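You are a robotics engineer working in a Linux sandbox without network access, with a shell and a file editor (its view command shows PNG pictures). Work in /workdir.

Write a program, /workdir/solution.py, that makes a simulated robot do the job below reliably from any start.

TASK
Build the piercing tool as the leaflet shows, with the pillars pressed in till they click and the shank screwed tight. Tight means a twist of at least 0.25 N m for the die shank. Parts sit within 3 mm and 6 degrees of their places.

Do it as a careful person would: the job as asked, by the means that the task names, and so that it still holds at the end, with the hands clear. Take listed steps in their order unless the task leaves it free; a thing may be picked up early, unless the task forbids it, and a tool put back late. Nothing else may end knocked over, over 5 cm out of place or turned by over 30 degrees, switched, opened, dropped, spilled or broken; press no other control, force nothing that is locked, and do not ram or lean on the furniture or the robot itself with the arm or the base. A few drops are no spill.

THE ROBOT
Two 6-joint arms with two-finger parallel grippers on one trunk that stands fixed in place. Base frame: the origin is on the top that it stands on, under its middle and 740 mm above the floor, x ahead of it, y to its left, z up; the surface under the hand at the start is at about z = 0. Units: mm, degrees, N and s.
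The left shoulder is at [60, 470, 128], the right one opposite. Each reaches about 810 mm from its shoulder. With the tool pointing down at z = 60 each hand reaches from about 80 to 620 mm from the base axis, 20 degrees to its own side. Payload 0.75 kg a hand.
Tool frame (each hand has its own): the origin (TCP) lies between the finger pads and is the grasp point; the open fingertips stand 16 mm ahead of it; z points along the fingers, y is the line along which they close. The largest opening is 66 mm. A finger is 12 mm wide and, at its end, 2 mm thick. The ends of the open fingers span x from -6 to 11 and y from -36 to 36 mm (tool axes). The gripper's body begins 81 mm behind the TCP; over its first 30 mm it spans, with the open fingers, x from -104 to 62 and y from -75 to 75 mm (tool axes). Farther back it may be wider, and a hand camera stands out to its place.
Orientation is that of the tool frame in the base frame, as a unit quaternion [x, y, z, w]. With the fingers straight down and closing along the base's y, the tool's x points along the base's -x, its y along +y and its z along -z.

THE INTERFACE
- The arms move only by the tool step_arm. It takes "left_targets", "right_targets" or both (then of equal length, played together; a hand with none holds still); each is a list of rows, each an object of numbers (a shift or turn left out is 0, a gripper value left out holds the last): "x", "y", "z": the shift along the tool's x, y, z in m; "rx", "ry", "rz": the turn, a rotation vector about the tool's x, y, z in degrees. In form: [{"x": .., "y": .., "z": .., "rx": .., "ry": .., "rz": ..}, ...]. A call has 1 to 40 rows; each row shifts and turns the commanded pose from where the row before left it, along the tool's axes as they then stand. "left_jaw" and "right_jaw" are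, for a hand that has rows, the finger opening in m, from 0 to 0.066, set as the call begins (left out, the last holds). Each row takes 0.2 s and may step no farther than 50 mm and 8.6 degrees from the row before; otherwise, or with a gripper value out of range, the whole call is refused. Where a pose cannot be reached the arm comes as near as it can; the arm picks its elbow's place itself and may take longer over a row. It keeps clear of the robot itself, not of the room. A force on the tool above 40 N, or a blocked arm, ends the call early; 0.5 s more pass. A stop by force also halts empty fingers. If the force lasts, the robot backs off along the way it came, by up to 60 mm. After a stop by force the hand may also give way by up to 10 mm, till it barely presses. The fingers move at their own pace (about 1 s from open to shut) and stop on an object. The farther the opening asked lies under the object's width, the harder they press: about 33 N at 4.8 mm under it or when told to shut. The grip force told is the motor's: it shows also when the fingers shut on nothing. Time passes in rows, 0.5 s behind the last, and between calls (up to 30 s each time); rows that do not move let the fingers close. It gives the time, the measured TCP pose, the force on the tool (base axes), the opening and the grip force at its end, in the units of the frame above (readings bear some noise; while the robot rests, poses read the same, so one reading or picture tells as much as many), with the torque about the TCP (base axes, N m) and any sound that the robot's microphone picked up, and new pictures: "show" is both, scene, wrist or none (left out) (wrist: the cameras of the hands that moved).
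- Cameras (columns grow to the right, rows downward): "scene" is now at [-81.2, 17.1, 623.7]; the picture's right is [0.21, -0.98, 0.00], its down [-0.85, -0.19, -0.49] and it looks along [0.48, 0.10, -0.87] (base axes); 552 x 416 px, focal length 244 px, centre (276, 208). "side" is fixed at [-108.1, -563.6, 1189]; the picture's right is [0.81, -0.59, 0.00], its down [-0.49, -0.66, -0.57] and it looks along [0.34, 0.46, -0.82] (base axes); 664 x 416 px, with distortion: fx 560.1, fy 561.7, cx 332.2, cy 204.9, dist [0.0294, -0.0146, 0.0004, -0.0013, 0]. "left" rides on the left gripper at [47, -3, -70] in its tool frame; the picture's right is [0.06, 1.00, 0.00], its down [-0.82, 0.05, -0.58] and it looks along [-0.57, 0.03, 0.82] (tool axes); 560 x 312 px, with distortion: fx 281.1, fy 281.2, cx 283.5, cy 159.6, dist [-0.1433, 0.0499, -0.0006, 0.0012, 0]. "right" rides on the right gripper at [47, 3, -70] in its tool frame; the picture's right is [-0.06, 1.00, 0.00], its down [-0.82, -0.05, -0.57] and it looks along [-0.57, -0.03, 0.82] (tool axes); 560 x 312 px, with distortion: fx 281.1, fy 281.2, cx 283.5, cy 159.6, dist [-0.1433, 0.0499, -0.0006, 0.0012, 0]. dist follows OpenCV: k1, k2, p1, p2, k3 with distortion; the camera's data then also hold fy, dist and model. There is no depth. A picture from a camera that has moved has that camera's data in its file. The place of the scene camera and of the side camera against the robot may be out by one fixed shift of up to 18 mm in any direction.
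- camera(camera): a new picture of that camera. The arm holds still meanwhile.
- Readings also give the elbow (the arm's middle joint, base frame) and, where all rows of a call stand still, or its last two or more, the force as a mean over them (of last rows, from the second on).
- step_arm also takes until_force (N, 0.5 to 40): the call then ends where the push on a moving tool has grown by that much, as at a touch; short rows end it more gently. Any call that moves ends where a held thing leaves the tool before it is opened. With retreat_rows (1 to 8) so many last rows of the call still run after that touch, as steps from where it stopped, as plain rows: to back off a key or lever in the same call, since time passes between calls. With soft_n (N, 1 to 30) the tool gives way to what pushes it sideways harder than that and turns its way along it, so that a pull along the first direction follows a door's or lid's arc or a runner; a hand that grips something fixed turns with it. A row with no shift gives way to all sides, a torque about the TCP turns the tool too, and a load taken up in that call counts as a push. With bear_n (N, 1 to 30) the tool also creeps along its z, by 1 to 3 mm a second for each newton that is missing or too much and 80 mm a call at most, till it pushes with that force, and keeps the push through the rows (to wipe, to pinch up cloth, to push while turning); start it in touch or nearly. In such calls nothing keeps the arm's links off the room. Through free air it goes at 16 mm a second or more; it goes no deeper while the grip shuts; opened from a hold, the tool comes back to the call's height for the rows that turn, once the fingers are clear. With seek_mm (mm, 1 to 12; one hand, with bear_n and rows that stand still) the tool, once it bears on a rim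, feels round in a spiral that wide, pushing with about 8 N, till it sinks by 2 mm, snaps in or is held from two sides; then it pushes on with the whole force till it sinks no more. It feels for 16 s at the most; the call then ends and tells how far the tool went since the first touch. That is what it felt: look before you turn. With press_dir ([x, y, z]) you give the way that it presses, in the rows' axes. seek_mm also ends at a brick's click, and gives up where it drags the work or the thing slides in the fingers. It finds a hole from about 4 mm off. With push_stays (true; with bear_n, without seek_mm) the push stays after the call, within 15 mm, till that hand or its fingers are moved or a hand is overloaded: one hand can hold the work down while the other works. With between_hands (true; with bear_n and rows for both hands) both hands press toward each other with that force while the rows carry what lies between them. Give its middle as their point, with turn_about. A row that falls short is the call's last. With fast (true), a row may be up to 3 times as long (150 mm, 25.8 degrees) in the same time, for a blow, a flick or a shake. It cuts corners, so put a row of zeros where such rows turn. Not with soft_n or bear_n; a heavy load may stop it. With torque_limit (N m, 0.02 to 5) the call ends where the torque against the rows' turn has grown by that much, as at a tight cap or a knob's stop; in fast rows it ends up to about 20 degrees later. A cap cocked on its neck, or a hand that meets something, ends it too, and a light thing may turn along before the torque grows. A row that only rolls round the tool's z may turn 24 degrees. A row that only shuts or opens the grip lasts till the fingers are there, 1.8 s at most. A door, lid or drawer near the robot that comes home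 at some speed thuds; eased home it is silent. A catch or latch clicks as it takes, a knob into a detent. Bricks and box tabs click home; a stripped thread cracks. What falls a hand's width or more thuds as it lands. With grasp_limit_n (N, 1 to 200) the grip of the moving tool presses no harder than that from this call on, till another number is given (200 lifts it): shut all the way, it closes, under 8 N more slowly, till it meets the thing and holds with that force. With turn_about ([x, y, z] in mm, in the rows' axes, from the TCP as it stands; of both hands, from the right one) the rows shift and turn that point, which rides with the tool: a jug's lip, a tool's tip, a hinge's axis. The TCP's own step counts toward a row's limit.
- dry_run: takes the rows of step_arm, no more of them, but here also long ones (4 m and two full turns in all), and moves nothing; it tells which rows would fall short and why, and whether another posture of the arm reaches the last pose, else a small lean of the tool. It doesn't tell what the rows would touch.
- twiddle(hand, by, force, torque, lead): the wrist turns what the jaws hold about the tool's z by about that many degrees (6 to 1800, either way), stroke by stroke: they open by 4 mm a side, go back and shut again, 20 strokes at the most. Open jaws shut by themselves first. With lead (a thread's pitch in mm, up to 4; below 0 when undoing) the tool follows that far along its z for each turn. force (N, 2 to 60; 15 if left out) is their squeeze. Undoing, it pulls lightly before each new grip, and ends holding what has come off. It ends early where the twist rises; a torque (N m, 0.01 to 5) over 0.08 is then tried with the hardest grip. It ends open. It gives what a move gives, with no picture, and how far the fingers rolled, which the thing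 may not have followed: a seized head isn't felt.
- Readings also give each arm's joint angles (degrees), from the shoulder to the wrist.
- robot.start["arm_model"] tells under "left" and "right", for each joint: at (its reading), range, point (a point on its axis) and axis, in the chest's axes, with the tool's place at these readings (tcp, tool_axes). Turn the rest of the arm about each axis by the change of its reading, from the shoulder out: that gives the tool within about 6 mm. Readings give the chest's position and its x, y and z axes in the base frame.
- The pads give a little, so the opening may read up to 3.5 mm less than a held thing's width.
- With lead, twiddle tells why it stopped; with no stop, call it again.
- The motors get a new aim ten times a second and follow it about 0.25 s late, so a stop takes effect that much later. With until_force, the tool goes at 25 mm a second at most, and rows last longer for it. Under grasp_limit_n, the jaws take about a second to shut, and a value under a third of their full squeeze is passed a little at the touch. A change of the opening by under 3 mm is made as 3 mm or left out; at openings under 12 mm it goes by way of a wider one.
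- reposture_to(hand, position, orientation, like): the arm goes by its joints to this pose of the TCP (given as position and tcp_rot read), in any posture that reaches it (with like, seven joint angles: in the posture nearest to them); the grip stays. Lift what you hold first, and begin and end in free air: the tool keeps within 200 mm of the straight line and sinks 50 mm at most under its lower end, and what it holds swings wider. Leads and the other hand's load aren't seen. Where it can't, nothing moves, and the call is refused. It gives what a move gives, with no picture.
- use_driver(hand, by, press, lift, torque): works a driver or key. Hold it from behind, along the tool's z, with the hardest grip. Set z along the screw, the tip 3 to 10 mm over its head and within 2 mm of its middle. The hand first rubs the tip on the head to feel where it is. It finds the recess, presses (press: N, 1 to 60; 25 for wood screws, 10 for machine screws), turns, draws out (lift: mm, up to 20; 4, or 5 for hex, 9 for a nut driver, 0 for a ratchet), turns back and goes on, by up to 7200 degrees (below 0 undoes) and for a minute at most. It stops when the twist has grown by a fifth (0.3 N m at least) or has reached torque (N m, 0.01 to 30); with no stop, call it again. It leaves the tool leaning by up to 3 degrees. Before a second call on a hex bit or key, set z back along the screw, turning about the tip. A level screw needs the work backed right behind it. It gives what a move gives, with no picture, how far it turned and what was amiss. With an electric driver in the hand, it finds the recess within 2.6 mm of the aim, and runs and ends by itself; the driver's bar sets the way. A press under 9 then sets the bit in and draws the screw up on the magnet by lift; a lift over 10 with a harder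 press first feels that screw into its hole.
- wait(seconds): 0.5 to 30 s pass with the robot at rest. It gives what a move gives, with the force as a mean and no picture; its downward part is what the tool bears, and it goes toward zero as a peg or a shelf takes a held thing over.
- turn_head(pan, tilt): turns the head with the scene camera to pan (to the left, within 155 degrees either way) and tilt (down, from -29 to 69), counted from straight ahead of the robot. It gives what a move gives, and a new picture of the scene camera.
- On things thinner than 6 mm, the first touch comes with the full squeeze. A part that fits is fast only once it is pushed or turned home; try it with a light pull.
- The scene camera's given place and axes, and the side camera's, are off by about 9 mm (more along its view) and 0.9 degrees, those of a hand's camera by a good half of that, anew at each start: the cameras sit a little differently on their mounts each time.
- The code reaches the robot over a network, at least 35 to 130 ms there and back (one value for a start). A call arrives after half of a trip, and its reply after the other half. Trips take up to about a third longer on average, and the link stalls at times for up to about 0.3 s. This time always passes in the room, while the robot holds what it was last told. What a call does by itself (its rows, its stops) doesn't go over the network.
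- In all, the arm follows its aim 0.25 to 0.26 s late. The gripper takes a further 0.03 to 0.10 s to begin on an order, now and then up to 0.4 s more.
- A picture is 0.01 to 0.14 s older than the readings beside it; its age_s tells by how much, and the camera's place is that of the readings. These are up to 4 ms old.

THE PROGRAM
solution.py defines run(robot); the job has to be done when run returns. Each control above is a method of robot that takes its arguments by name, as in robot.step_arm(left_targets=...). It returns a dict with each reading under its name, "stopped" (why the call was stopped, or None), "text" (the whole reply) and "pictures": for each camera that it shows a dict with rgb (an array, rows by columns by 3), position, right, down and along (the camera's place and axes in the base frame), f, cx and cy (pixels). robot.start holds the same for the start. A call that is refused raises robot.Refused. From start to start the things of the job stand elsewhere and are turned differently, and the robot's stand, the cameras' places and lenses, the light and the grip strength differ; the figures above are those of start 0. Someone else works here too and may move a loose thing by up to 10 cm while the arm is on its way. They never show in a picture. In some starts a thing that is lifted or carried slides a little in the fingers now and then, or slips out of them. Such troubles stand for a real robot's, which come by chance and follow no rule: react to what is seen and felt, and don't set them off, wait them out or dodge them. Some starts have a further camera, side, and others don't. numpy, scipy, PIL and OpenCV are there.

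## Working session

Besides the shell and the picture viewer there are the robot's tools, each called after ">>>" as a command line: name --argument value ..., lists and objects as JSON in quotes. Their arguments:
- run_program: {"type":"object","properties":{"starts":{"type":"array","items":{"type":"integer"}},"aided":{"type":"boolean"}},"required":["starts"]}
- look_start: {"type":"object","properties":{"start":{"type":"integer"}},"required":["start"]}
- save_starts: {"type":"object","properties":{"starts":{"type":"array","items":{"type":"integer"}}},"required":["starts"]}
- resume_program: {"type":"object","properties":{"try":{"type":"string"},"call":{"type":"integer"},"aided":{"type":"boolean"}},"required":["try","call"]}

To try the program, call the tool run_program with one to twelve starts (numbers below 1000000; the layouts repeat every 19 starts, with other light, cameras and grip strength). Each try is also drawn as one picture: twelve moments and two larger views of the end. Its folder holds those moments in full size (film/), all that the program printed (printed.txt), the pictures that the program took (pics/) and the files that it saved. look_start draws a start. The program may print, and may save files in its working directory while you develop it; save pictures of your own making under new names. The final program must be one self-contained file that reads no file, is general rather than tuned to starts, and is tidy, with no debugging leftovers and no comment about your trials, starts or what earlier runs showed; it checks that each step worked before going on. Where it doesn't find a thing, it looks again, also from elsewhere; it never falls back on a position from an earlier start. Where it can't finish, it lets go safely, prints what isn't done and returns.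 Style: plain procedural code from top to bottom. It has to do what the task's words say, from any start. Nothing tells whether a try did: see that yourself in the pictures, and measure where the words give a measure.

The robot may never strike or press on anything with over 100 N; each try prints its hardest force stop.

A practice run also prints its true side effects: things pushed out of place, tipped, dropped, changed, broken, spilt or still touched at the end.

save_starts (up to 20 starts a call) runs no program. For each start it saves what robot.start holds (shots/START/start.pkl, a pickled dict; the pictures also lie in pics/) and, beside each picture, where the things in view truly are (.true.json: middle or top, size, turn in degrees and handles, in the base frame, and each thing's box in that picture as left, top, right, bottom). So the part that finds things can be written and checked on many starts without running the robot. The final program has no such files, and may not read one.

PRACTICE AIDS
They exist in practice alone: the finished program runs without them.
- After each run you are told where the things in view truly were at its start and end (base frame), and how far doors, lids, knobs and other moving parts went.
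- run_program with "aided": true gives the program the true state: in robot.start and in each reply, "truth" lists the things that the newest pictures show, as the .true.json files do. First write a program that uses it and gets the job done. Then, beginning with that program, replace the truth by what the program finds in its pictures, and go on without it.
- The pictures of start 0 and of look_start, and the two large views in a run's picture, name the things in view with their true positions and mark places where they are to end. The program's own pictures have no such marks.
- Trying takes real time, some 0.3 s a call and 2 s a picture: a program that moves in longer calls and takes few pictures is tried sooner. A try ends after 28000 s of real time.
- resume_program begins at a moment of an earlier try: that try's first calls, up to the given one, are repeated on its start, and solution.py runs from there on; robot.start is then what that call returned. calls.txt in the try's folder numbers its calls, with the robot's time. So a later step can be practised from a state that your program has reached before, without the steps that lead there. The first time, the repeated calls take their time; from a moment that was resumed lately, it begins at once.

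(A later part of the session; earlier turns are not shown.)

```bash
cd /workdir; cat src/e_hands.py
```

```text
# ---------------------------------------------------------------- taking and leaving a part

LIGHT_GRIP, FULL_GRIP = 10, 200


def forget(part):
    for arm in world.arms:
        if arm.held is part:
            arm.held, arm.load = None, 0.0
    part.last_seen, part.pose, part.on, part.place = pose_of(part), None, None, None


def lose(part):
    forget(part)
    raise Trouble(f'the {part.name} is not where it was')


def look_at(arm, part):
    view = look(arm)
    if not is_good(part.fit):
        loosen(part, [2, 2, 0, 0, 0, 0])
        match(arm, view, [part])
    if part.fit is None or part.fit.share < 0.28:
        part.misses = MISSES
        raise Trouble(f'the {part.name} does not show where it was')


def check_grip(arm):
    if not -4.5 < arm.opening - arm.width < 2.5:
        lose(arm.held)


def look_in_hand(arm):
    look(arm)
    check_grip(arm)


def close_on(arm, part, goal, squeeze=FULL_GRIP):
    """Shuts the fingers on a part once the hand is at the goal."""
    glide(arm, lenient(arm, goal, GRIP_POINT), 2)
    settle(arm, goal, GRIP_POINT, 1.0)
    if part.kind.lying and part.kind.tips < 2:
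        glide(arm, lenient(arm, shift(z=-2) @ goal, GRIP_POINT), 2, push=1)
    if squeeze == FULL_GRIP:
        relax(arm, 0, 4, grasp_limit_n=squeeze)
    else:
        drive(arm, [arm.angles] * 8, 0, push=1, grasp_limit_n=squeeze)
    hand_over(part, arm)
    arm.held, arm.width = part, part.kind.width
    loosen(part, [0.7, 0.7, 0.3, 1, 1, 0.1 if part.kind.round else 1])
    check_grip(arm)


def backed(arm, pose, way, spare):
    """A hand pose drawn back along the fingers by `way`, or as far as the arm reaches."""
    poses = pose @ shift(z=-np.linspace(way, 0, 12))
    return poses[within_reach(angles_for(arm, poses), spare).argmax()]


def pick(arm, part, grip, squeeze=FULL_GRIP):
    shape = part.kind
    make_room(arm)
    for gap, spread in ((45, 40), (14, 14)):
        travel(arm, backed(arm, pose_of(part) @ grip, shape.height - shape.tips + gap, 2), min(66, shape.width + spread))
        look_at(arm, part)
    glide(arm, pose_of(part) @ grip @ shift(z=-6), 6)
    look_at(arm, part)
    close_on(arm, part, pose_of(part) @ grip, squeeze)


def lift(arm, rise):
    part = arm.held
    spot, arm.load = Record(on=None, pose=upright(pose_of(part))), part.kind.mass
    for _ in range(3):
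        draw_up(arm, spot, rise - 3, 13)
        may_have_slipped(part, 1, 0.3)
        look_in_hand(arm)
        if foot_of(part, spot)[Z] > rise - 10:
            return
    raise Trouble(f'the {part.name} does not come free')


def foot_of(part, spot):
    return (inverse(pose_of(spot)) @ pose_of(part))[:3, 3]


def holding_at(part, spot, x=0.0, y=0.0, z=0.0):
    """The hand's pose with the held part level and its foot at this point from the spot."""
    return pose_of(spot) @ shift(x, y, z) @ inverse(part.pose)


def move_foot(arm, spot, x, y, z, pace=2, **options):
    part = arm.held
    glide(arm, lenient(arm, holding_at(part, spot, x, y, z), part.pose[:3, 3]), pace, **options)
    check_grip(arm)
    if 'push' not in options and foot_of(part, spot)[Z] > z + 7:
        may_have_slipped(part, 4, 10)
        raise Trouble(f'the {part.name} meets something too soon')


def let_go(arm, carrier):
    part = arm.held
    hand_over(part, carrier)
    arm.held, arm.load = None, 0.0
    relax(arm, min(66, arm.width + 9), 4)


def back_off(arm, way):
    glide(arm, backed(arm, hand_pose(arm), way, -3), 8)


def leave(arm, part):
    back_off(arm, max(25, part.kind.height - part.kind.tips + 12))


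def leave_on_table(arm, doubt):
    part = arm.held
    let_go(arm, None)
    lay(part, pose_of(part), doubt)
    leave(arm, part)
    look_at(arm, part)


def drag(part):
    """Slides a flat part along the table to where a hand can take it by its middle."""
    arm, grip, goal = plan_drag(part)
    log('==== drag', part.name, arm.name, 180 - lean(grip), goal[:2, 3] - pose_of(part)[:2, 3])
    pick(arm, part, grip)
    glide(arm, shift(*(goal - pose_of(part))[:2, 3]) @ hand_pose(arm), 6, push=0)
    leave_on_table(arm, 3)


def set_down(arm, spot):
    """Stands the held part on the table."""
    part = arm.held
    travel(arm, holding_at(part, spot, z=14))
    look_in_hand(arm)
    move_foot(arm, spot, 0, 0, 4)
    for push in (0, 0.5, 1, 1.5, 2):
        foot = foot_of(part, spot)
        if foot[Z] > 0.5:
            move_foot(arm, spot, *foot[:2], -0.5, push=push)
    leave_on_table(arm, 1.5 + lean(spot.pose) / 10)


def best_place(arm, part, grip, slant):
    """The least strain of standing the part on the table from a grip, and the place for it."""
    places = np.vstack([place @ about(Z, yaws_of(part.kind)) for place in free_places(part)])
    places = places @ shift(z=part.kind.radius * np.sin(np.radians(slant))) @ about(Y, slant)
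    costs = strain(arm, places @ grip, part.kind.mass, part.kind.width + 9, 15, 25, obstacles(part))
    return costs.min(), Record(on=None, pose=places[costs.argmin()])


def put_aside(arm, slant=0.0):
    cost, spot = best_place(arm, arm.held, inverse(arm.held.pose), slant)
    if cost == np.inf:
        raise Trouble(f'there is no room for the {arm.held.name}')
    set_down(arm, spot)


# Tilts and yaws of the grips on a lying part in which the fingers point toward its foot.
SLANTS = [(44, 180), (50, 180), (-30, 0), (-36, 0)]


def stand_up(part):
    """Takes a lying part aslant and stands it on its foot, or first lays it where that is easier."""
    shape = part.kind
    standing = Record(kind=KINDS[part.name], name=part.name)
    places = np.vstack([place @ about(Z, (0, 180)) for place in free_places(part)])
    poses, things = np.vstack([[pose_of(part)], places]), obstacles(part)
    ways = []
    for arm in world.arms:
        for tilt, yaw in SLANTS:
            grip = grip_pose(shape.tips, tilt, yaw)
            costs = strain(arm, poses @ grip, shape.mass, min(66, shape.width + 14), 15, shape.height + 12, things)
            ways.append((costs + best_place(arm, standing, inverse(shape.frame) @ grip, shape.rights)[0], arm, grip))
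    later = np.min([costs[1:] for costs, _, _ in ways], 0)
    taking = ways_to_take(part, poses[0], 15)
    moves = [best_move(part, taking, ways_to_take(part, place, 15), 0.3) for place in places]
    relay = np.argmin([move.cost for move in moves] + later)
    costs, arm, grip = min(ways, key=lambda way: way[0][0])
    log('==== stand', part.name, arm.name, costs[0], moves[relay].cost, later[relay])
    if costs[0] < later[relay] + 0.3 * moves[relay].cost + 2 * DETOUR:
        pick(arm, part, grip)
        lift(arm, 15)
        part.kind = standing.kind
        put(part, arm, part.pose @ shape.frame, [0.5, 0.5, 0.8, 1.5, 1.5, 0.1])
        put_aside(arm, shape.rights)
    elif moves[relay].cost + later[relay] < np.inf:
        move = moves[relay]
        pick(move.arm, part, move.grip)
        lift(move.arm, 15)
        set_down(move.arm, Record(on=None, pose=places[relay]))
    else:
        drag(part)


# ---------------------------------------------------------------- fitting a part

# Ever greater efforts on a part that binds: the push, and whether to twist or rock it too.
EFFORTS = [(1, False), (2.5, False), (2.5, True), (4, False), (4, True), (6, True), (8, True)]
HOPS = [(0, 0)] * 4 + [(0.7 + 0.09 * n) * np.array([np.cos(2.4 * n), np.sin(2.4 * n)]) for n in range(12)]


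def swing(spot):
    """Turns a spot to the other of its two headings."""
    spot.pose, spot.swing = spot.pose @ about(Z, spot.swing), -spot.swing


def work(arm, spot, way, push):
    """Moves the held part along its guide. Returns how far it went down."""
    part = arm.held
    foot = foot_of(part, spot)
    rock = abs(push) > 1 and not part.kind.round
    move_foot(arm, spot, *foot[:2] - np.clip(foot[:2], -1.2, 1.2), foot[Z] - way, 3,
              rows=10 if rock else 2, push=push, shake=0.8 * rock)
    return foot[Z] - foot_of(part, spot)[Z]


def sink(arm, spot, depth, efforts, stride):
    """Works the held part down to a height with so many of the efforts. Returns the height reached."""
    effort = 0
    for _ in range(40):
        left = foot_of(arm.held, spot)[Z] - depth
        if left < 0.7 or effort >= (min(efforts, 3) if left < 2 else efforts):
            break
        push, turning = EFFORTS[effort]
        if turning:
            swing(spot)
        way = min(1.5 if effort else stride, left)
        gained = work(arm, spot, way, push)
        if gained > 0.6 * way + push / 3 - 0.4:
            effort = 0
        elif effort or gained < 0.5:
            effort += 1
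        if turning:
            may_have_slipped(arm.held, 1.5, 0.5)
            look_in_hand(arm)
    return foot_of(arm.held, spot)[Z]


def draw_up(arm, spot, height, stride=8):
    """Draws the held part up to a height, pulling harder only while it stays behind."""
    pull = 1
    while pull < 9 and foot_of(arm.held, spot)[Z] < height:
        way = min(height + 1 - foot_of(arm.held, spot)[Z], stride)
        if work(arm, spot, -way, -pull) > -0.4 * way:
            pull *= 2


def land(arm, spot, aside, mouth):
    """Brings the held part's foot down to the mouth of its guide."""
    part = arm.held
    move_foot(arm, spot, *aside, mouth + 8, 4)
    look_in_hand(arm)
    move_foot(arm, spot, *aside, mouth + 4)
    settle(arm, holding_at(part, spot, *aside, mouth + 4), part.pose[:3, 3], 0.7, 2)
    move_foot(arm, spot, *aside, mouth - 1, push=0)


def thread(arm, spot, mouth):
    """Sets the held part into its guide; where it lands on the rim, it hops and tries again."""
    part = arm.held
    for hop in HOPS:
        land(arm, spot, hop, mouth)
        if sink(arm, spot, mouth - 6, 3 if part.kind.round else 2, 2.5) < mouth - 0.9:
            sink(arm, spot, mouth - 6, 5, 2.5)
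        may_have_slipped(part, 1.5, 0.3)
        look_in_hand(arm)
        if foot_of(part, spot)[Z] < mouth - 4 and lean(pose_of(part)) < 7:
            return
        draw_up(arm, spot, mouth + 2)
        swing(spot)
    raise Trouble(f'the {part.name} does not go on')


def set_on(arm, spot, mouth, seat):
    """Sets a part that binds on its guide, and lets it sink as far as it goes easily."""
    for hop in HOPS[2:8]:
        land(arm, spot, hop, mouth)
        if sink(arm, spot, seat, 2, 3) < mouth - 4:
            return


def lower(arm, spot, seat):
    """Lowers a threaded part toward its seat; where it catches, it comes up a little and tries again."""
    part = arm.held
    for hop in HOPS[2:8]:
        stride = 10 if foot_of(part, spot)[Z] > seat + 20 else 4
        height = sink(arm, spot, seat, 7, stride)
        if height < seat + 2:
            return
        draw_up(arm, spot, height + 2.5)
        may_have_slipped(part, 1.5, 0.5)
        look_in_hand(arm)
        move_foot(arm, spot, *hop, height + 2)
    sink(arm, spot, seat, 2, 4)


def pass_through(arm, spot, guide, below):
    """Leans the held punch in its guide till its tip finds the hole in the part below."""
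    part, home = arm.held, spot.on
    pivot = foot_of(guide, home)[Z] + guide.kind.solids[0].high / 2
    for hop in HOPS[2:]:
        holes = carry(inverse(pose_of(home)) @ pose_of(below), np.array(below.kind.holes)[:, [0, 1, 3]])
        x, y, mouth = holes[length(holes[:, :2]).argmin()]
        turn = np.degrees([0.75 * y + hop[Y], -0.75 * x - hop[X], 0]) / (pivot - mouth)
        turn = twist(np.r_[0, 0, 0, turn / max(1, length(turn) / 4.5)])
        spot.pose = shift(z=pivot) @ turn @ shift(z=-pivot) @ about(Z, heading(spot.pose))
        move_foot(arm, spot, 0, 0, foot_of(part, spot)[Z])
        sink(arm, spot, mouth + 3, 7, 10)
        if sink(arm, spot, mouth - 3.5, 3, 3) < mouth - 1.8:
            return
        draw_up(arm, spot, mouth + 2)
        may_have_slipped(part, 1.5, 0.3)
        look_in_hand(arm)


def inspect(arm, part):
    """Looks at a part till it has shown from two sides. Returns the pictures and how often it showed."""
    shots, seen = [], 0
    for turn in (45, -45, 0, 90, -90):
        shot = seen < 2 and visit(arm, view_pose(arm, carry(pose_of(part), [(0, 0, 0.7 * part.kind.height)])[0], turn))
        if shot:
            shots.append(shot)
            seen += is_good(part.fit)
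    return shots, seen


def press(part, seat, most, opening):
    """Presses the part's higher end down with the fingertips, ever harder, till it clicks or sits.

    A long part goes down only a little below its other end. Returns the arm that did it.
    """
    shape = part.kind
    top = shape.height if shape.round else shape.solids[0].high
    other, end = sorted((shift(*side * shape.end) for side in BOTH), key=lambda end: (pose_of(part) @ end)[Z, 3])
    floor = seat if shape.round else max(seat, (pose_of(part) @ other)[Z, 3] - 5)
    table = strains(part, upright(pose_of(part) @ end), YAWS, top, opening, 20, 0)
    arm, tilt = min(table, key=lambda way: table[way].min() + (way[1] / 16) ** 2)
    if table[arm, tilt].min() == np.inf:
        raise Trouble(f'no hand can press the {part.name}')
    grip = about(Z, YAWS[table[arm, tilt].argmin()]) @ shift(x=3 * (tilt > 0)) @ grip_pose(top, tilt, 0)
    make_room(arm)
    travel(arm, shift(z=18) @ upright(pose_of(part) @ end) @ grip, 30)
    look(arm)
    start = upright(pose_of(part) @ end) @ grip
    glide(arm, shift(z=5) @ start, 4, jaw=opening)
    settle(arm, shift(z=5) @ start, GRIP_POINT, 1.0)
    goal, push = shift(z=floor + grip[Z, 3] - start[Z, 3] - 0.5) @ start, 1
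    world.sounds.clear()
    for _ in range(25):
        left = hand_pose(arm)[Z, 3] - goal[Z, 3]
        if push > most or world.sounds or left < (0.5 if floor > seat + 1 else -5):
            break
        if not glide(arm, lenient(arm, shift(z=max(left - 3, 0)) @ goal, GRIP_POINT), 2, rows=4, push=push):
            break
        gained = left - (hand_pose(arm)[Z, 3] - goal[Z, 3])
        if left < 1 or gained < (2 if push + 4 <= most else 0.15):
            push += 4
    relax(arm)
    sunk = start[Z, 3] - max(hand_pose(arm)[Z, 3], goal[Z, 3] + 0.5)
    part.pose = part.pose @ shift(z=-sunk if shape.round else -sunk / 2)
    loosen(part, [0.2, 0.2, 1.2 if shape.round else 1 + abs(sunk) / 2, 2, 2, 0])
    glide(arm, shift(z=max(start[Z, 3] - goal[Z, 3], 0) + 18) @ goal, 5)
    return arm


# ---------------------------------------------------------------- screwing

PITCH = 1.5
TIGHT = 0.42   # N m, with a margin for the wrist's friction
CREEP = 1.1    # the last of the thread, which is turned slowly


def plan_strokes(part, axis):
    """The arm, the tilt and the run of yaws, clockwise, with which a hand can turn the part best."""
    best = (-np.inf,)
    table = strains(part, axis, YAWS, part.kind.tips, part.kind.width + 10, 16, 0)
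    for (arm, tilt), costs in table.items():
        spins = angles_for(arm, axis @ grip_pose(part.kind.tips, tilt, YAWS))[:, 5]
        for first in range(24):
            count = 0
            while (count < 17 and costs[(first - count) % 24] < 4 + world.mishaps
                   and (count == 0 or abs(spins[(first - count) % 24] - spins[(first - count + 1) % 24]) < 60)):
                count += 1
            score = count - tilt / 2 - np.mean([costs[(first - n) % 24] for n in range(max(count, 1))])
            if count > 3 and score > best[0]:
                best = score, arm, tilt, 15.0 * first, 15.0 * (first - count + 1)
    if len(best) == 1:
        raise Trouble(f'no hand can turn the {part.name}')
    return best[1:]


def orbit(arm, axis, tilt, start, end, slow=False, **options):
    """Swings the hand round a vertical axis from one yaw to another. Returns the yaw reached."""
    way = abs(end - start)
    yaws = np.linspace(start, end, int(way) + 3)[1:] if slow else start + (end - start) * eased(int(way / 6) + 3)
    path = angles_for(arm, axis @ grip_pose(0, tilt, yaws))
    return end if drive(arm, path, **options) else yaws[length(path - arm.angles).argmin()]


def tighten(arm, axis, tilt, yaw, end):
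    """Turns on slowly with a firm grip, and by small steps where the twist rises. Returns the yaw reached."""
    relax(arm, 0, 5, grasp_limit_n=FULL_GRIP)
    wary = 0
    while yaw > end and arm.torque[Z] < TIGHT:
        wary = 3 if arm.torque[Z] > 0.17 else wary - 1
        step = np.degrees((TIGHT - max(arm.torque[Z], 0)) / STIFFNESS[5]) if wary > 0 else min(30, yaw - end)
        goal = yaw - max(step, 0.5)
        yaw = orbit(arm, axis, tilt, yaw, goal, True, push=1, **({} if wary > 0 else {'torque_limit': 0.12}))
        wary = 5 if yaw > goal else wary
        log('   tighten %.1f' % yaw, arm.angles[5].round(2), arm.torque, truth_of('shank'))
        check_grip(arm)
    return yaw


def screw(part, plate, seat):
    """Runs the shank down with a light grip, and turns the last of the thread with a firm one."""
    tips = part.kind.tips
    arm, tilt, start, end = plan_strokes(part, pose_of(plate) @ shift(z=seat))
    grip = pose_of(plate) @ grip_pose(foot_of(part, plate)[Z] + tips, tilt, start)
    pick(arm, part, inverse(pose_of(part)) @ grip, LIGHT_GRIP)
    for _ in range(int(3600 / (start - end))):
        height, yaw, tight = foot_of(part, plate)[Z], start, False
        free = min(start - end, (height - seat - CREEP) * 360 / PITCH)
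        axis = pose_of(plate) @ shift(z=max(height - 0.5, seat) + tips + 0.5)
        if free > 20:
            yaw = orbit(arm, axis, tilt, start, start - free, push=1, torque_limit=0.2)
        if yaw > end + 10:
            yaw = tighten(arm, axis, tilt, yaw, end)
            tight = arm.torque[Z] >= TIGHT
        let_go(arm, plate)
        put(part, plate, shift(z=max(height - PITCH * (start - yaw) / 360, seat)), [0.4, 0.4, 1.0, 1, 1, 0.1])
        look_at(arm, part)
        log('stroke', tilt, start - yaw, 'h %.1f %.1f' % (height, foot_of(part, plate)[Z]), truth_of('shank'), truth_of('plate'))
        if tight:
            leave(arm, part)
            return arm
        axis = pose_of(plate) @ shift(z=foot_of(part, plate)[Z] + tips + 0.5)
        orbit(arm, shift(z=0.5) @ axis, tilt, yaw, start)
        look_at(arm, part)
        close_on(arm, part, axis @ grip_pose(0, tilt, start), LIGHT_GRIP)
    let_go(arm, plate)
    raise Trouble('the shank does not get tight')
```

```bash
cd /workdir; cat src/f_job.py; cat src/z_dbg.py src/t1.py
```

```text
# ---------------------------------------------------------------- the job

def step(name, places, guide, seat, mouth, clear=0.0, drop=0.0, most=18, spread=0.0):
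    """Heights are those of the part's foot: `mouth` where it meets its guide, `seat` at home.

    `clear` is the height of anything taller that it has to pass. Where the fingers cannot
    follow all the way, they let go `drop` above the seat. It may be pressed with `most` N,
    the fingers `spread` apart.
    """
    return Record(name=name, places=places, guide=guide, seat=seat, mouth=mouth,
                  clear=max(clear, mouth), drop=drop, most=most, spread=spread)


def twins(x, y):
    return [(x, y), (-x, -y)]


STEPS = [step('dowel', twins(32, 12), 'shoe', 10, 24),
         step('block', [(0, 0)], 'shoe', 24, 60, most=26),
         step('button', twins(15, 0), 'block', 24, 40, drop=2, most=26, spread=6.5),
         step('bridge', [(0, 0)], 'shoe', 40, 52, most=26),
         step('pillar', twins(64, 0), 'shoe', 4, 24, drop=3, most=34),
         step('spring', twins(64, 0), 'shoe', 24, 104, spread=23),
         step('bush', twins(64, 0), 'shoe', 64, 104, spread=21.3),
         step('plate', [(0, 0)], 'shoe', 69, 87, clear=104, most=30),
         step('punch', twins(15, 0), 'plate', 51, 81, drop=2),
         step('shank', [(0, 0)], 'plate', 89, 103, drop=6.5)]
SEATS = {task.name: task.seat for task in STEPS}


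def home_for(task, place):
    """The frame at table level under a place of the tool, which rides with the part that guides."""
    guide = named(task.guide)[0]
    flipped = pose_of(guide)[:3, X] @ pose_of(world.shoe)[:3, X] < 0
    return Record(on=guide, place=place, pose=about(Z, 180 * flipped) @ shift(*place, -SEATS.get(guide.name, 0)))


def open_places(task):
    return [place for place in task.places if all(part.place != place for part in named(task.name))]


def way_out(task, part):
    """How far a part has to be lifted to be free."""
    if on_tool(part):
        return max(15, task.clear + 12 - pose_of(part)[Z, 3])
    return 26 if part.on is world.rack else 15


def next_move(task):
    """The first move of the best way to share the loose parts out among the open places."""
    parts = [part for part in named(task.name) if part.place is None]
    parts = [part for part in parts if on_tool(part)] or parts
    low = task.seat + task.drop
    moves = [[plan_move(part, way_out(task, part), Record(on=home_for(task, place), pose=shift(z=low)),
                        task.clear + 12 - low) for part in parts] for place in open_places(task)]
    shares = [[row[(first + number) % len(parts)] for number, row in enumerate(moves)]
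              for first in range(len(parts))]
    share = min(shares, key=lambda share: sum(min(move.total, 100) for move in share))
    move = min(share, key=lambda move: move.total)
    if move.total == np.inf:
        raise Trouble(f'no hand can take the {task.name} to its place')
    return move


def look_at_tool(arm):
    look_in_hand(arm)
    if world.shoe.fit is not None and not any(is_good(part.fit) for part in placed_parts() if on_tool(part)):
        world.shoe.misses = MISSES
        raise Trouble('the die shoe does not show where it was')


def rest_on(part, home, pose, doubt, slant):
    """Notes that a part is on its guide, within `doubt` of the height of this pose."""
    put(part, home.on, home.pose @ pose, [0.4, 0.4, doubt, slant, slant, 0.5])


def release(arm, task, spot):
    """Lets go of a part on its guide, where it may yet sink to its seat."""
    part, height = arm.held, foot_of(arm.held, spot)[Z]
    fall = max(height - task.seat, 0) if part.name != 'shank' else 0
    let_go(arm, spot.on.on)
    rest_on(part, spot.on, spot.pose @ shift(z=max(height - fall / 2, task.seat)), 1.2 + fall / 3, 2.5)
    leave(arm, part)


def is_seated(task, part, home, slack=1.8):
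    foot, slant = foot_of(part, home), lean(inverse(pose_of(home)) @ pose_of(part))
    high = foot[Z] - task.seat + length(part.kind.end) * np.radians(slant)
    return length(foot[:2]) < 2.4 and slant < 4.5 and -2.5 < high < slack


def reconsider(task, part, home, shots):
    """Keeps what the pictures bear out best: the part as believed, at its seat, or higher on its guide."""
    before, options = beliefs(), []
    turn = about(Z, 180 * round(heading(inverse(pose_of(home)) @ pose_of(part)) / 180))
    span = task.mouth - task.seat
    for guess in (None, (0, 0.6, 0.8), (span / 4, span / 4, 2), (3 * span / 4, span / 4, 2)):
        believe(*before)
        if guess is not None:
            rest_on(part, home, turn @ shift(z=task.seat + guess[0]), *guess[1:])
            matches(part, shots[::-1])
        fits = matches(part, shots)
        options.append((agreement(fits), any(map(is_good, fits)), beliefs()))
        log('  guess', guess, options[-1][:2], foot_of(part, home), lean(pose_of(part)))
    score, seen, best = max(options, key=lambda option: option[0])
    believe(*best)
    take_in(world.reply)
    if score < 0.33 or not seen:
        lose(part)


def check_on_guide(arm, task, part, home):
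    """Finds out how far a part has gone down its guide, and returns its height."""
    shots, seen = inspect(arm, part)
    if seen < 2 or len(shots) > 2 or not is_seated(task, part, home):
        reconsider(task, part, home, shots)
    part.misses = 0
    log('seat', part.name, foot_of(part, home), true_on_shoe(part))
    return foot_of(part, home)[Z]


def make_sure(arm, task, part, home):
    """Checks that a part sits, and presses it home if it does not or if it has yet to click."""
    clicked = part.name != 'pillar' or 'snap' in world.sounds and 'pop' not in world.sounds
    lowest, idle = np.inf, 0
    while True:
        height = check_on_guide(arm, task, part, home)
        idle += height > lowest - 0.5
        lowest = min(lowest, height)
        if clicked and is_seated(task, part, home, 1.1 if part.kind.round and not idle else 1.8):
            return
        if idle == 2 or height > task.mouth + (2 if part.name == 'plate' else -3):
            raise Trouble(f'the {part.name} does not sit')
        arm = press(part, pose_of(home)[Z, 3] + task.seat, task.most, task.spread)
        log('pressed', world.sounds)
        clicked = clicked or 'snap' in world.sounds


def insert(arm, task, spot):
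    if task.name == 'plate':
        set_on(arm, spot, task.mouth, task.seat)
    else:
        thread(arm, spot, task.mouth)
        log('threaded')
        if task.name == 'punch':
            pass_through(arm, spot, spot.on.on, named('bridge')[0])
        else:
            lower(arm, spot, task.seat + task.drop)
    release(arm, task, spot)


def fit(arm, task, spot):
    """Puts the held part in its place. Should it leave the fingers over its guide, it is sought there."""
    part, home = arm.held, spot.on
    travel(arm, holding_at(part, spot, z=task.clear + 14))
    look_at_tool(arm)
    world.sounds.clear()
    try:
        insert(arm, task, spot)
    except Trouble:
        if part.pose is not None:
            raise
        rest_on(part, home, spot.pose @ shift(z=task.seat + task.drop), 3, 2.5)
        free_hand(arm, task)
    if part.name == 'shank':
        check_on_guide(arm, task, part, home)
    else:
        make_sure(arm, task, part, home)
        part.place = home.place


def screw_down(task, part):
    home = home_for(task, task.places[0])
    snapshot('screw')
    try:
        arm = screw(part, home.on, task.seat - SEATS[task.guide])
    finally:
        if part.pose is None:
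            rest_on(part, home, shift(z=task.seat + 3), 3, 1)
    check_on_guide(arm, task, part, home)
    if not is_seated(task, part, home):
        raise Trouble('the shank does not sit')
    part.place = home.place


def advance(task):
    """Takes one part to an open place, or else to where the other hand can go on with it."""
    move = next_move(task)
    arm, part, rise = move.arm, move.part, way_out(task, move.part)
    log('====', task.name, arm.name, '%.0f' % (180 - lean(move.grip)), '%.1f' % move.cost, 'relay' if move.spot.on is None else '', 't', world.reply['time'])
    pick(arm, part, move.grip)
    lift(arm, rise)
    if move.spot.on is None:
        set_down(arm, Record(on=None, pose=move.spot.pose @ about(Z, move.turn)))
    else:
        fit(arm, task, Record(on=move.spot.on, pose=about(Z, move.turn), swing=move.swing))


def take_stock():
    """Looks closely at loose parts that have failed to show, and searches for those that are gone."""
    for part in world.parts:
        if is_known(part) and part.misses >= MISSES and part.place is None:
            log('DOUBT', part.name)
            if not inspect(nearer_arm(pose_of(part)[:3, 3]), part)[1]:
                forget(part)
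    search()


def succeeds(action, *arguments):
    try:
        action(*arguments)
    except world.failures as trouble:
        log('FAILED', action.__name__, trouble)
        return False
    return True


def free_hand(arm, task):
    """Stands what the hand holds on the table; what is on its guide, it leaves there."""
    part = arm.held
    if part is not None:
        foot = (inverse(pose_of(world.shoe)) @ pose_of(part))[:3, 3]
        over_tool = (abs(foot[:2]) < world.shoe.kind.solids[0].half).all()
        level = lean(pose_of(part)) < 30
        if not (over_tool and foot[Z] < task.mouth - 4):
            if level:
                succeeds(lift, arm, max(10, over_tool * (task.clear + 12 - foot[Z])))
            for _ in range(2):
                if arm.held is not None:
                    succeeds(put_aside, arm)
        if arm.held is not None:
            let_go(arm, world.shoe if over_tool else None)
            loosen(part, [1, 1, 4, 3, 3, 1])
            part.misses = MISSES
            if not level:
                forget(part)
    if hand_pose(arm)[Z, 3] < 150:
        relax(arm, min(66, arm.opening + 8), 4)
        succeeds(back_off, arm, 40)


def fill_place(task):
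    """Goes on with a step of the leaflet till one more part sits, and clears up after each mishap."""
    world.mishaps, places = 0, open_places(task)
    while open_places(task) == places:
        try:
            snapshot(task.name)
            take_stock()
            shank = named('shank')[0]
            fallen = [part for part in named(task.name) if part.kind.lying]
            flat = [part for part in named(task.name) if part.on is None and not part.kind.round]
            if fallen:
                stand_up(fallen[0])
            elif flat and strain_of_taking(flat[0], pose_of(flat[0])) > AWKWARD + world.mishaps:
                drag(flat[0])
            elif on_tool(shank) and pose_of(shank)[Z, 3] < task.mouth - 3:
                screw_down(task, shank)
            else:
                advance(task)
        except world.failures as trouble:
            log('TROUBLE', trouble)
            for arm in world.arms:
                free_hand(arm, task)
            world.mishaps += 1
            if world.mishaps > 6:
                raise


def get_ready():
    for arm in world.arms:
        arm.camera = find_fingers(arm, world.robot.start['pictures'][arm.name])
        take_aim(arm)
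    for arm in world.arms:
        park(arm)


def run(robot):
    set_up(robot)
    try:
        get_ready()
        for task in STEPS:
            while open_places(task):
                fill_place(task)
    except world.failures as trouble:
        left = [task.name for task in STEPS if open_places(task)]
        print(f'Stopped because {trouble}. Not fitted: {", ".join(left)}.')
    for arm in world.arms:
        try:
            park(arm)
        except world.failures as trouble:
            print(f'Not parked: {trouble}.')


# ================================================================ development only
import pickle, time
np.set_printoptions(suppress=True, precision=2, linewidth=200)
NAMES = {'die shoe':'shoe','die block':'block','stripper bridge':'bridge','punch plate':'plate','dowel pin':'dowel','die button':'button','die spring':'spring','pillar bush':'bush','piercing punch':'punch','die shank':'shank','guide pillar':'pillar'}
def truth_poses(truth):
    out = [(NAMES[t['name']], shift(*t['centre'][:2], t['foot_top_z'][0]) @ about(Z, t['yaw'])) for t in truth]
    d = [t for t in truth if t['name'] == 'dowel pin']
    T = shift(*np.mean([t['centre'][:2] for t in d], 0), 0) @ about(Z, d[0]['yaw'] + 90)
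    return out + [('rack', T), ('pillar', T @ shift(48, -23, 6))]
def from_truth(truth, noise=0.0, doubt=2.0):
    rng = np.random.default_rng(1)
    for name, T in truth_poses(truth):
        part = [p for p in world.parts if p.name == name and (p.pose is None or p.on is not None)][0]
        T = T @ twist(noise * rng.standard_normal(6) * [1, 1, 0, 0, 0, 1])
        if name in ('dowel', 'pillar'): put(part, None, T, [doubt, doubt, 0.2, 1, 1, 0.1])
        else: put(part, None, T, [doubt, doubt, 0.05, 0.03, 0.03, 0.1 if part.kind.round else doubt])
def overlay(arm, view, zoom=2):
    im = cv2.resize((255 * (np.clip(view.image[:, :, ::-1] - 12, 0, 255) / 255.) ** 0.7).astype(np.uint8), None, fx=zoom, fy=zoom, interpolation=cv2.INTER_CUBIC)
    m = cv2.resize(view.free, None, fx=zoom, fy=zoom, interpolation=cv2.INTER_NEAREST)
    cv2.drawContours(im, cv2.findContours(m, cv2.RETR_LIST, cv2.CHAIN_APPROX_NONE)[0], -1, (120, 60, 0), 1)
    into = inverse(hand_pose(arm) @ arm.camera)
    P = [(p, into @ pose_of(p)) for p in placed_parts()]
    for p, T in P:
        e = visible_edges(view, p.kind, T, [(o.kind, U) for o, U in P if o is not p])
        if not len(e): continue
        u = project(view, carry(T, e[:, :3]))
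        for q in u: cv2.circle(im, tuple((((q + .5) * zoom - .5) * 8).round().astype(int)), 8, (0, 0, 255) if is_good(p.fit) else (255, 0, 255), -1, cv2.LINE_AA, 3)
        if p.fit is not None: cv2.putText(im, '%.2f' % p.fit.share, tuple((u.max(0) * zoom).astype(int)), 0, 0.4, (255, 255, 0))
    return im
def fits():
    return ' '.join('%s:%.2f/%.1f/%.1f' % (p.name, p.fit.share, p.fit.spread, p.fit.surprise) for p in placed_parts() if p.fit is not None)

DBG = Record(log=[], n=0, truth=None)
def log(*a):
    with open('log.txt', 'a') as f: print(' '.join(' '.join(map(str, a)).split()).replace('[ ', '[').replace(' ]', ']'), file=f)
def see_truth(r):
    if r.get('truth'): DBG.truth = r['truth']
    for t in r.get('truth') or []:
        if t['name'] == 'die shoe':
            T = shift(*t['centre'][:2]) @ about(Z, t['yaw'])
            if getattr(DBG, 'shoe', None) is not None and length(T[:2, 3] - DBG.shoe[:2, 3]) > 1.5: log('SHOE MOVED', T[:2, 3] - DBG.shoe[:2, 3])
            DBG.shoe = T
class Spy:
    def __init__(self, robot): self.robot = robot; self.start = robot.start; self.Refused = robot.Refused; see_truth(robot.start); pickle.dump(robot.start, open('start.pkl', 'wb'))
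    def __getattr__(self, name):
        def call(**kw):
            r = getattr(self.robot, name)(**kw); DBG.n += 1
            if r['time'] > 2900: log('TIME CAP'); raise RuntimeError('time cap')
            see_truth(r)
            extra = {k: v for k, v in r.items() if not any(k.startswith(p) for p in ('left_', 'right_', 'chest', 'head pan', 'left joints', 'right joints')) and k not in ('time', 'text', 'pictures', 'truth', 'stops so far') and not k.startswith('stopped in') and v}
            if extra: log('   !', DBG.n, name, extra)
            DBG.log.append(dict(n=DBG.n, call=name, kw=kw, r={k: v for k, v in r.items() if k != 'pictures'}))
            return r
        return call
class _P(pickle.Pickler):
    def persistent_id(self, o): return 'R' if o is Record else None
class _U(pickle.Unpickler):
    def persistent_load(self, o): return Record
def snapshot(tag=''):
    log('SNAP', DBG.n, tag); DBG.tag = tag
    if world.room is not None and getattr(DBG, 'room', None) is not world.room: DBG.room = world.room; np.savez_compressed('room.npz', room=world.room.astype(np.float16))
    with open('snap%d.pkl' % DBG.n, 'wb') as f: _P(f).dump(({k: v for k, v in world.__dict__.items() if k not in ('robot', 'reply', 'room', 'failures')}, DBG.n, DBG.truth, getattr(DBG, 'shoe', None), tag))
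def load_snap(d, n):
    w, DBG.n, DBG.truth, DBG.shoe, DBG.tag = _U(open('/workdir/runs/%s/snap%s.pkl' % (d, n), 'rb')).load()
    world.mishaps = 0; world.__dict__.update(w)
    if DBG.n > 10: world.room = np.load('/workdir/runs/%s/room.npz' % d)['room'].astype(np.float32)
    for p in world.parts: p.kind = (FALLEN if getattr(p.kind, 'lying', False) else KINDS)[p.name]
    for a in world.arms: a.width = getattr(a, 'width', 0)
def restore(robot):
    if robot.start['time'] == 0: return False
    for line in open('/workdir/dev/resume.txt'):
        d, n = line.split()
        t = [float(l.split()[1]) for l in open('/workdir/runs/%s/calls.txt' % d) if l.split()[0] == n][0]
        if abs(t - robot.start['time']) < 0.11: break
    else: raise RuntimeError('no snapshot')
    load_snap(d, n); world.robot = robot; world.failures = (Trouble, robot.Refused); take_in(robot.start)
    return True
def on_shoe(part): return inverse(pose_of(world.shoe)) @ pose_of(part)
def true_on_shoe(part):
    """true foot place on the shoe (x, y, z), tilt, yaw of the nearest thing of that name"""
    c = carry(pose_of(part), [(0, 0, part.kind.height / 2)])[0]
    T = [t for t in DBG.truth or [] if NAMES.get(t['name']) == part.name]
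    if not T or getattr(DBG, 'shoe', None) is None or not is_known(world.shoe): return '?'
    t = min(T, key=lambda t: length(np.array(t['centre']) - c))
    if length(np.array(t['centre']) - c) > 25: return '?'
    S = inverse(DBG.shoe); e = carry(inverse(pose_of(world.shoe)), [c])[0]
    return 'err %s z %.0f tilt %.0f/%.1f' % ((e - carry(S, [t['centre']])[0]).round(1), t['foot_top_z'][0], t['tilt'], lean(pose_of(part))) + ('' if part.kind.round else ' yaw %.1f/%.1f' % ((t['yaw'] - heading(DBG.shoe) + 90) % 180 - 90, (heading(on_shoe(part)) + 90) % 180 - 90))
_drive = drive
def drive(arm, path, jaw=None, rest=1, push=None, shake=0.0, **options):
    a0 = arm.angles; done = _drive(arm, path, jaw, rest, push, shake, **options)
    T = hand_pose(arm); R = about(Z, arm.angles[0])[:3, :3]; miss = (T[:3, 3] - hand_pose(arm, path[-1])[:3, 3]) @ R
    DBG.log[-1].update(arm=arm.name, q0=a0, goal=path[-1], path=np.array(path), q=arm.angles, aim=arm.aim, push=push, load=arm.load, held=arm.held and arm.held.name)
    more = ''
    if arm.held and is_known(world.shoe) and length(on_shoe(arm.held)[:2, 3]) < 72: more = 'foot %s %s' % (on_shoe(arm.held)[:3, 3].round(1), true_on_shoe(arm.held))
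    log('  ', DBG.n, arm.name[0], 'n%d' % len(path), '' if more else T[:3, 3].round(0), 'miss', miss.round(1), 'F', (np.array(world.reply.get(arm.name + '_mean force', world.reply[arm.name + '_wrist_force'])) @ R).round(0), 'Mz %.2f' % arm.torque[Z] if getattr(DBG, 'tag', '') == 'screw' else '', 'w', arm.opening, '' if push is None else 'push %.1f' % push, more)
    return done
_study = study
def study(arm, view):
    b = hand_pose(arm); _study(arm, view)
    log('  ', DBG.n, 'LOOK', arm.name[0], between(b, hand_pose(arm)).round(1), true_on_shoe(arm.held) if arm.held else '', fits())
    im = overlay(arm, view, 1.5); cv2.putText(im, '%d %s' % (DBG.n, getattr(DBG, 'tag', '')), (5, 455), 0, 0.7, (0, 255, 255), 2)
    cv2.imwrite('o%04d.jpg' % DBG.n, im)
def truth_of(name):
    return [(t['centre'], t['foot_top_z'], t['tilt'], t['yaw']) for t in DBG.truth or [] if NAMES.get(t['name']) == name]
def dump(): pickle.dump(DBG.log, open('log.pkl', 'wb'))
_run, _set_up, _get_ready, _find, _forget = run, set_up, get_ready, find, forget
_candidates = candidates
def candidates(part, shots, near=None):
    c = _candidates(part, shots, near)
    if part.last_seen is not None: log('CAND', part.name, len(shots), len(c), [('L' if o.shape.lying else 'U', o.place[:2].tolist(), round(float(o.score), 2)) for o in c[:5]], truth_of(part.name))
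    return c
def find(part, shots, near=None):
    _find(part, shots, near); log('FIND', part.name, len(shots), None if part.pose is None else (part.kind.lying, part.pose[:2, 3].round(0), heading(part.pose).round()))
def forget(part):
    log('FORGET', part.name, pose_of(part)[:3, 3].round(0), truth_of(part.name)); _forget(part)
def set_up(robot):
    if not restore(robot): _set_up(robot)
def get_ready():
    if world.robot.start['time'] == 0: _get_ready()
def run(robot):
    try: _run(Spy(robot)); log('END', world.reply['time'])
    finally: dump()
```

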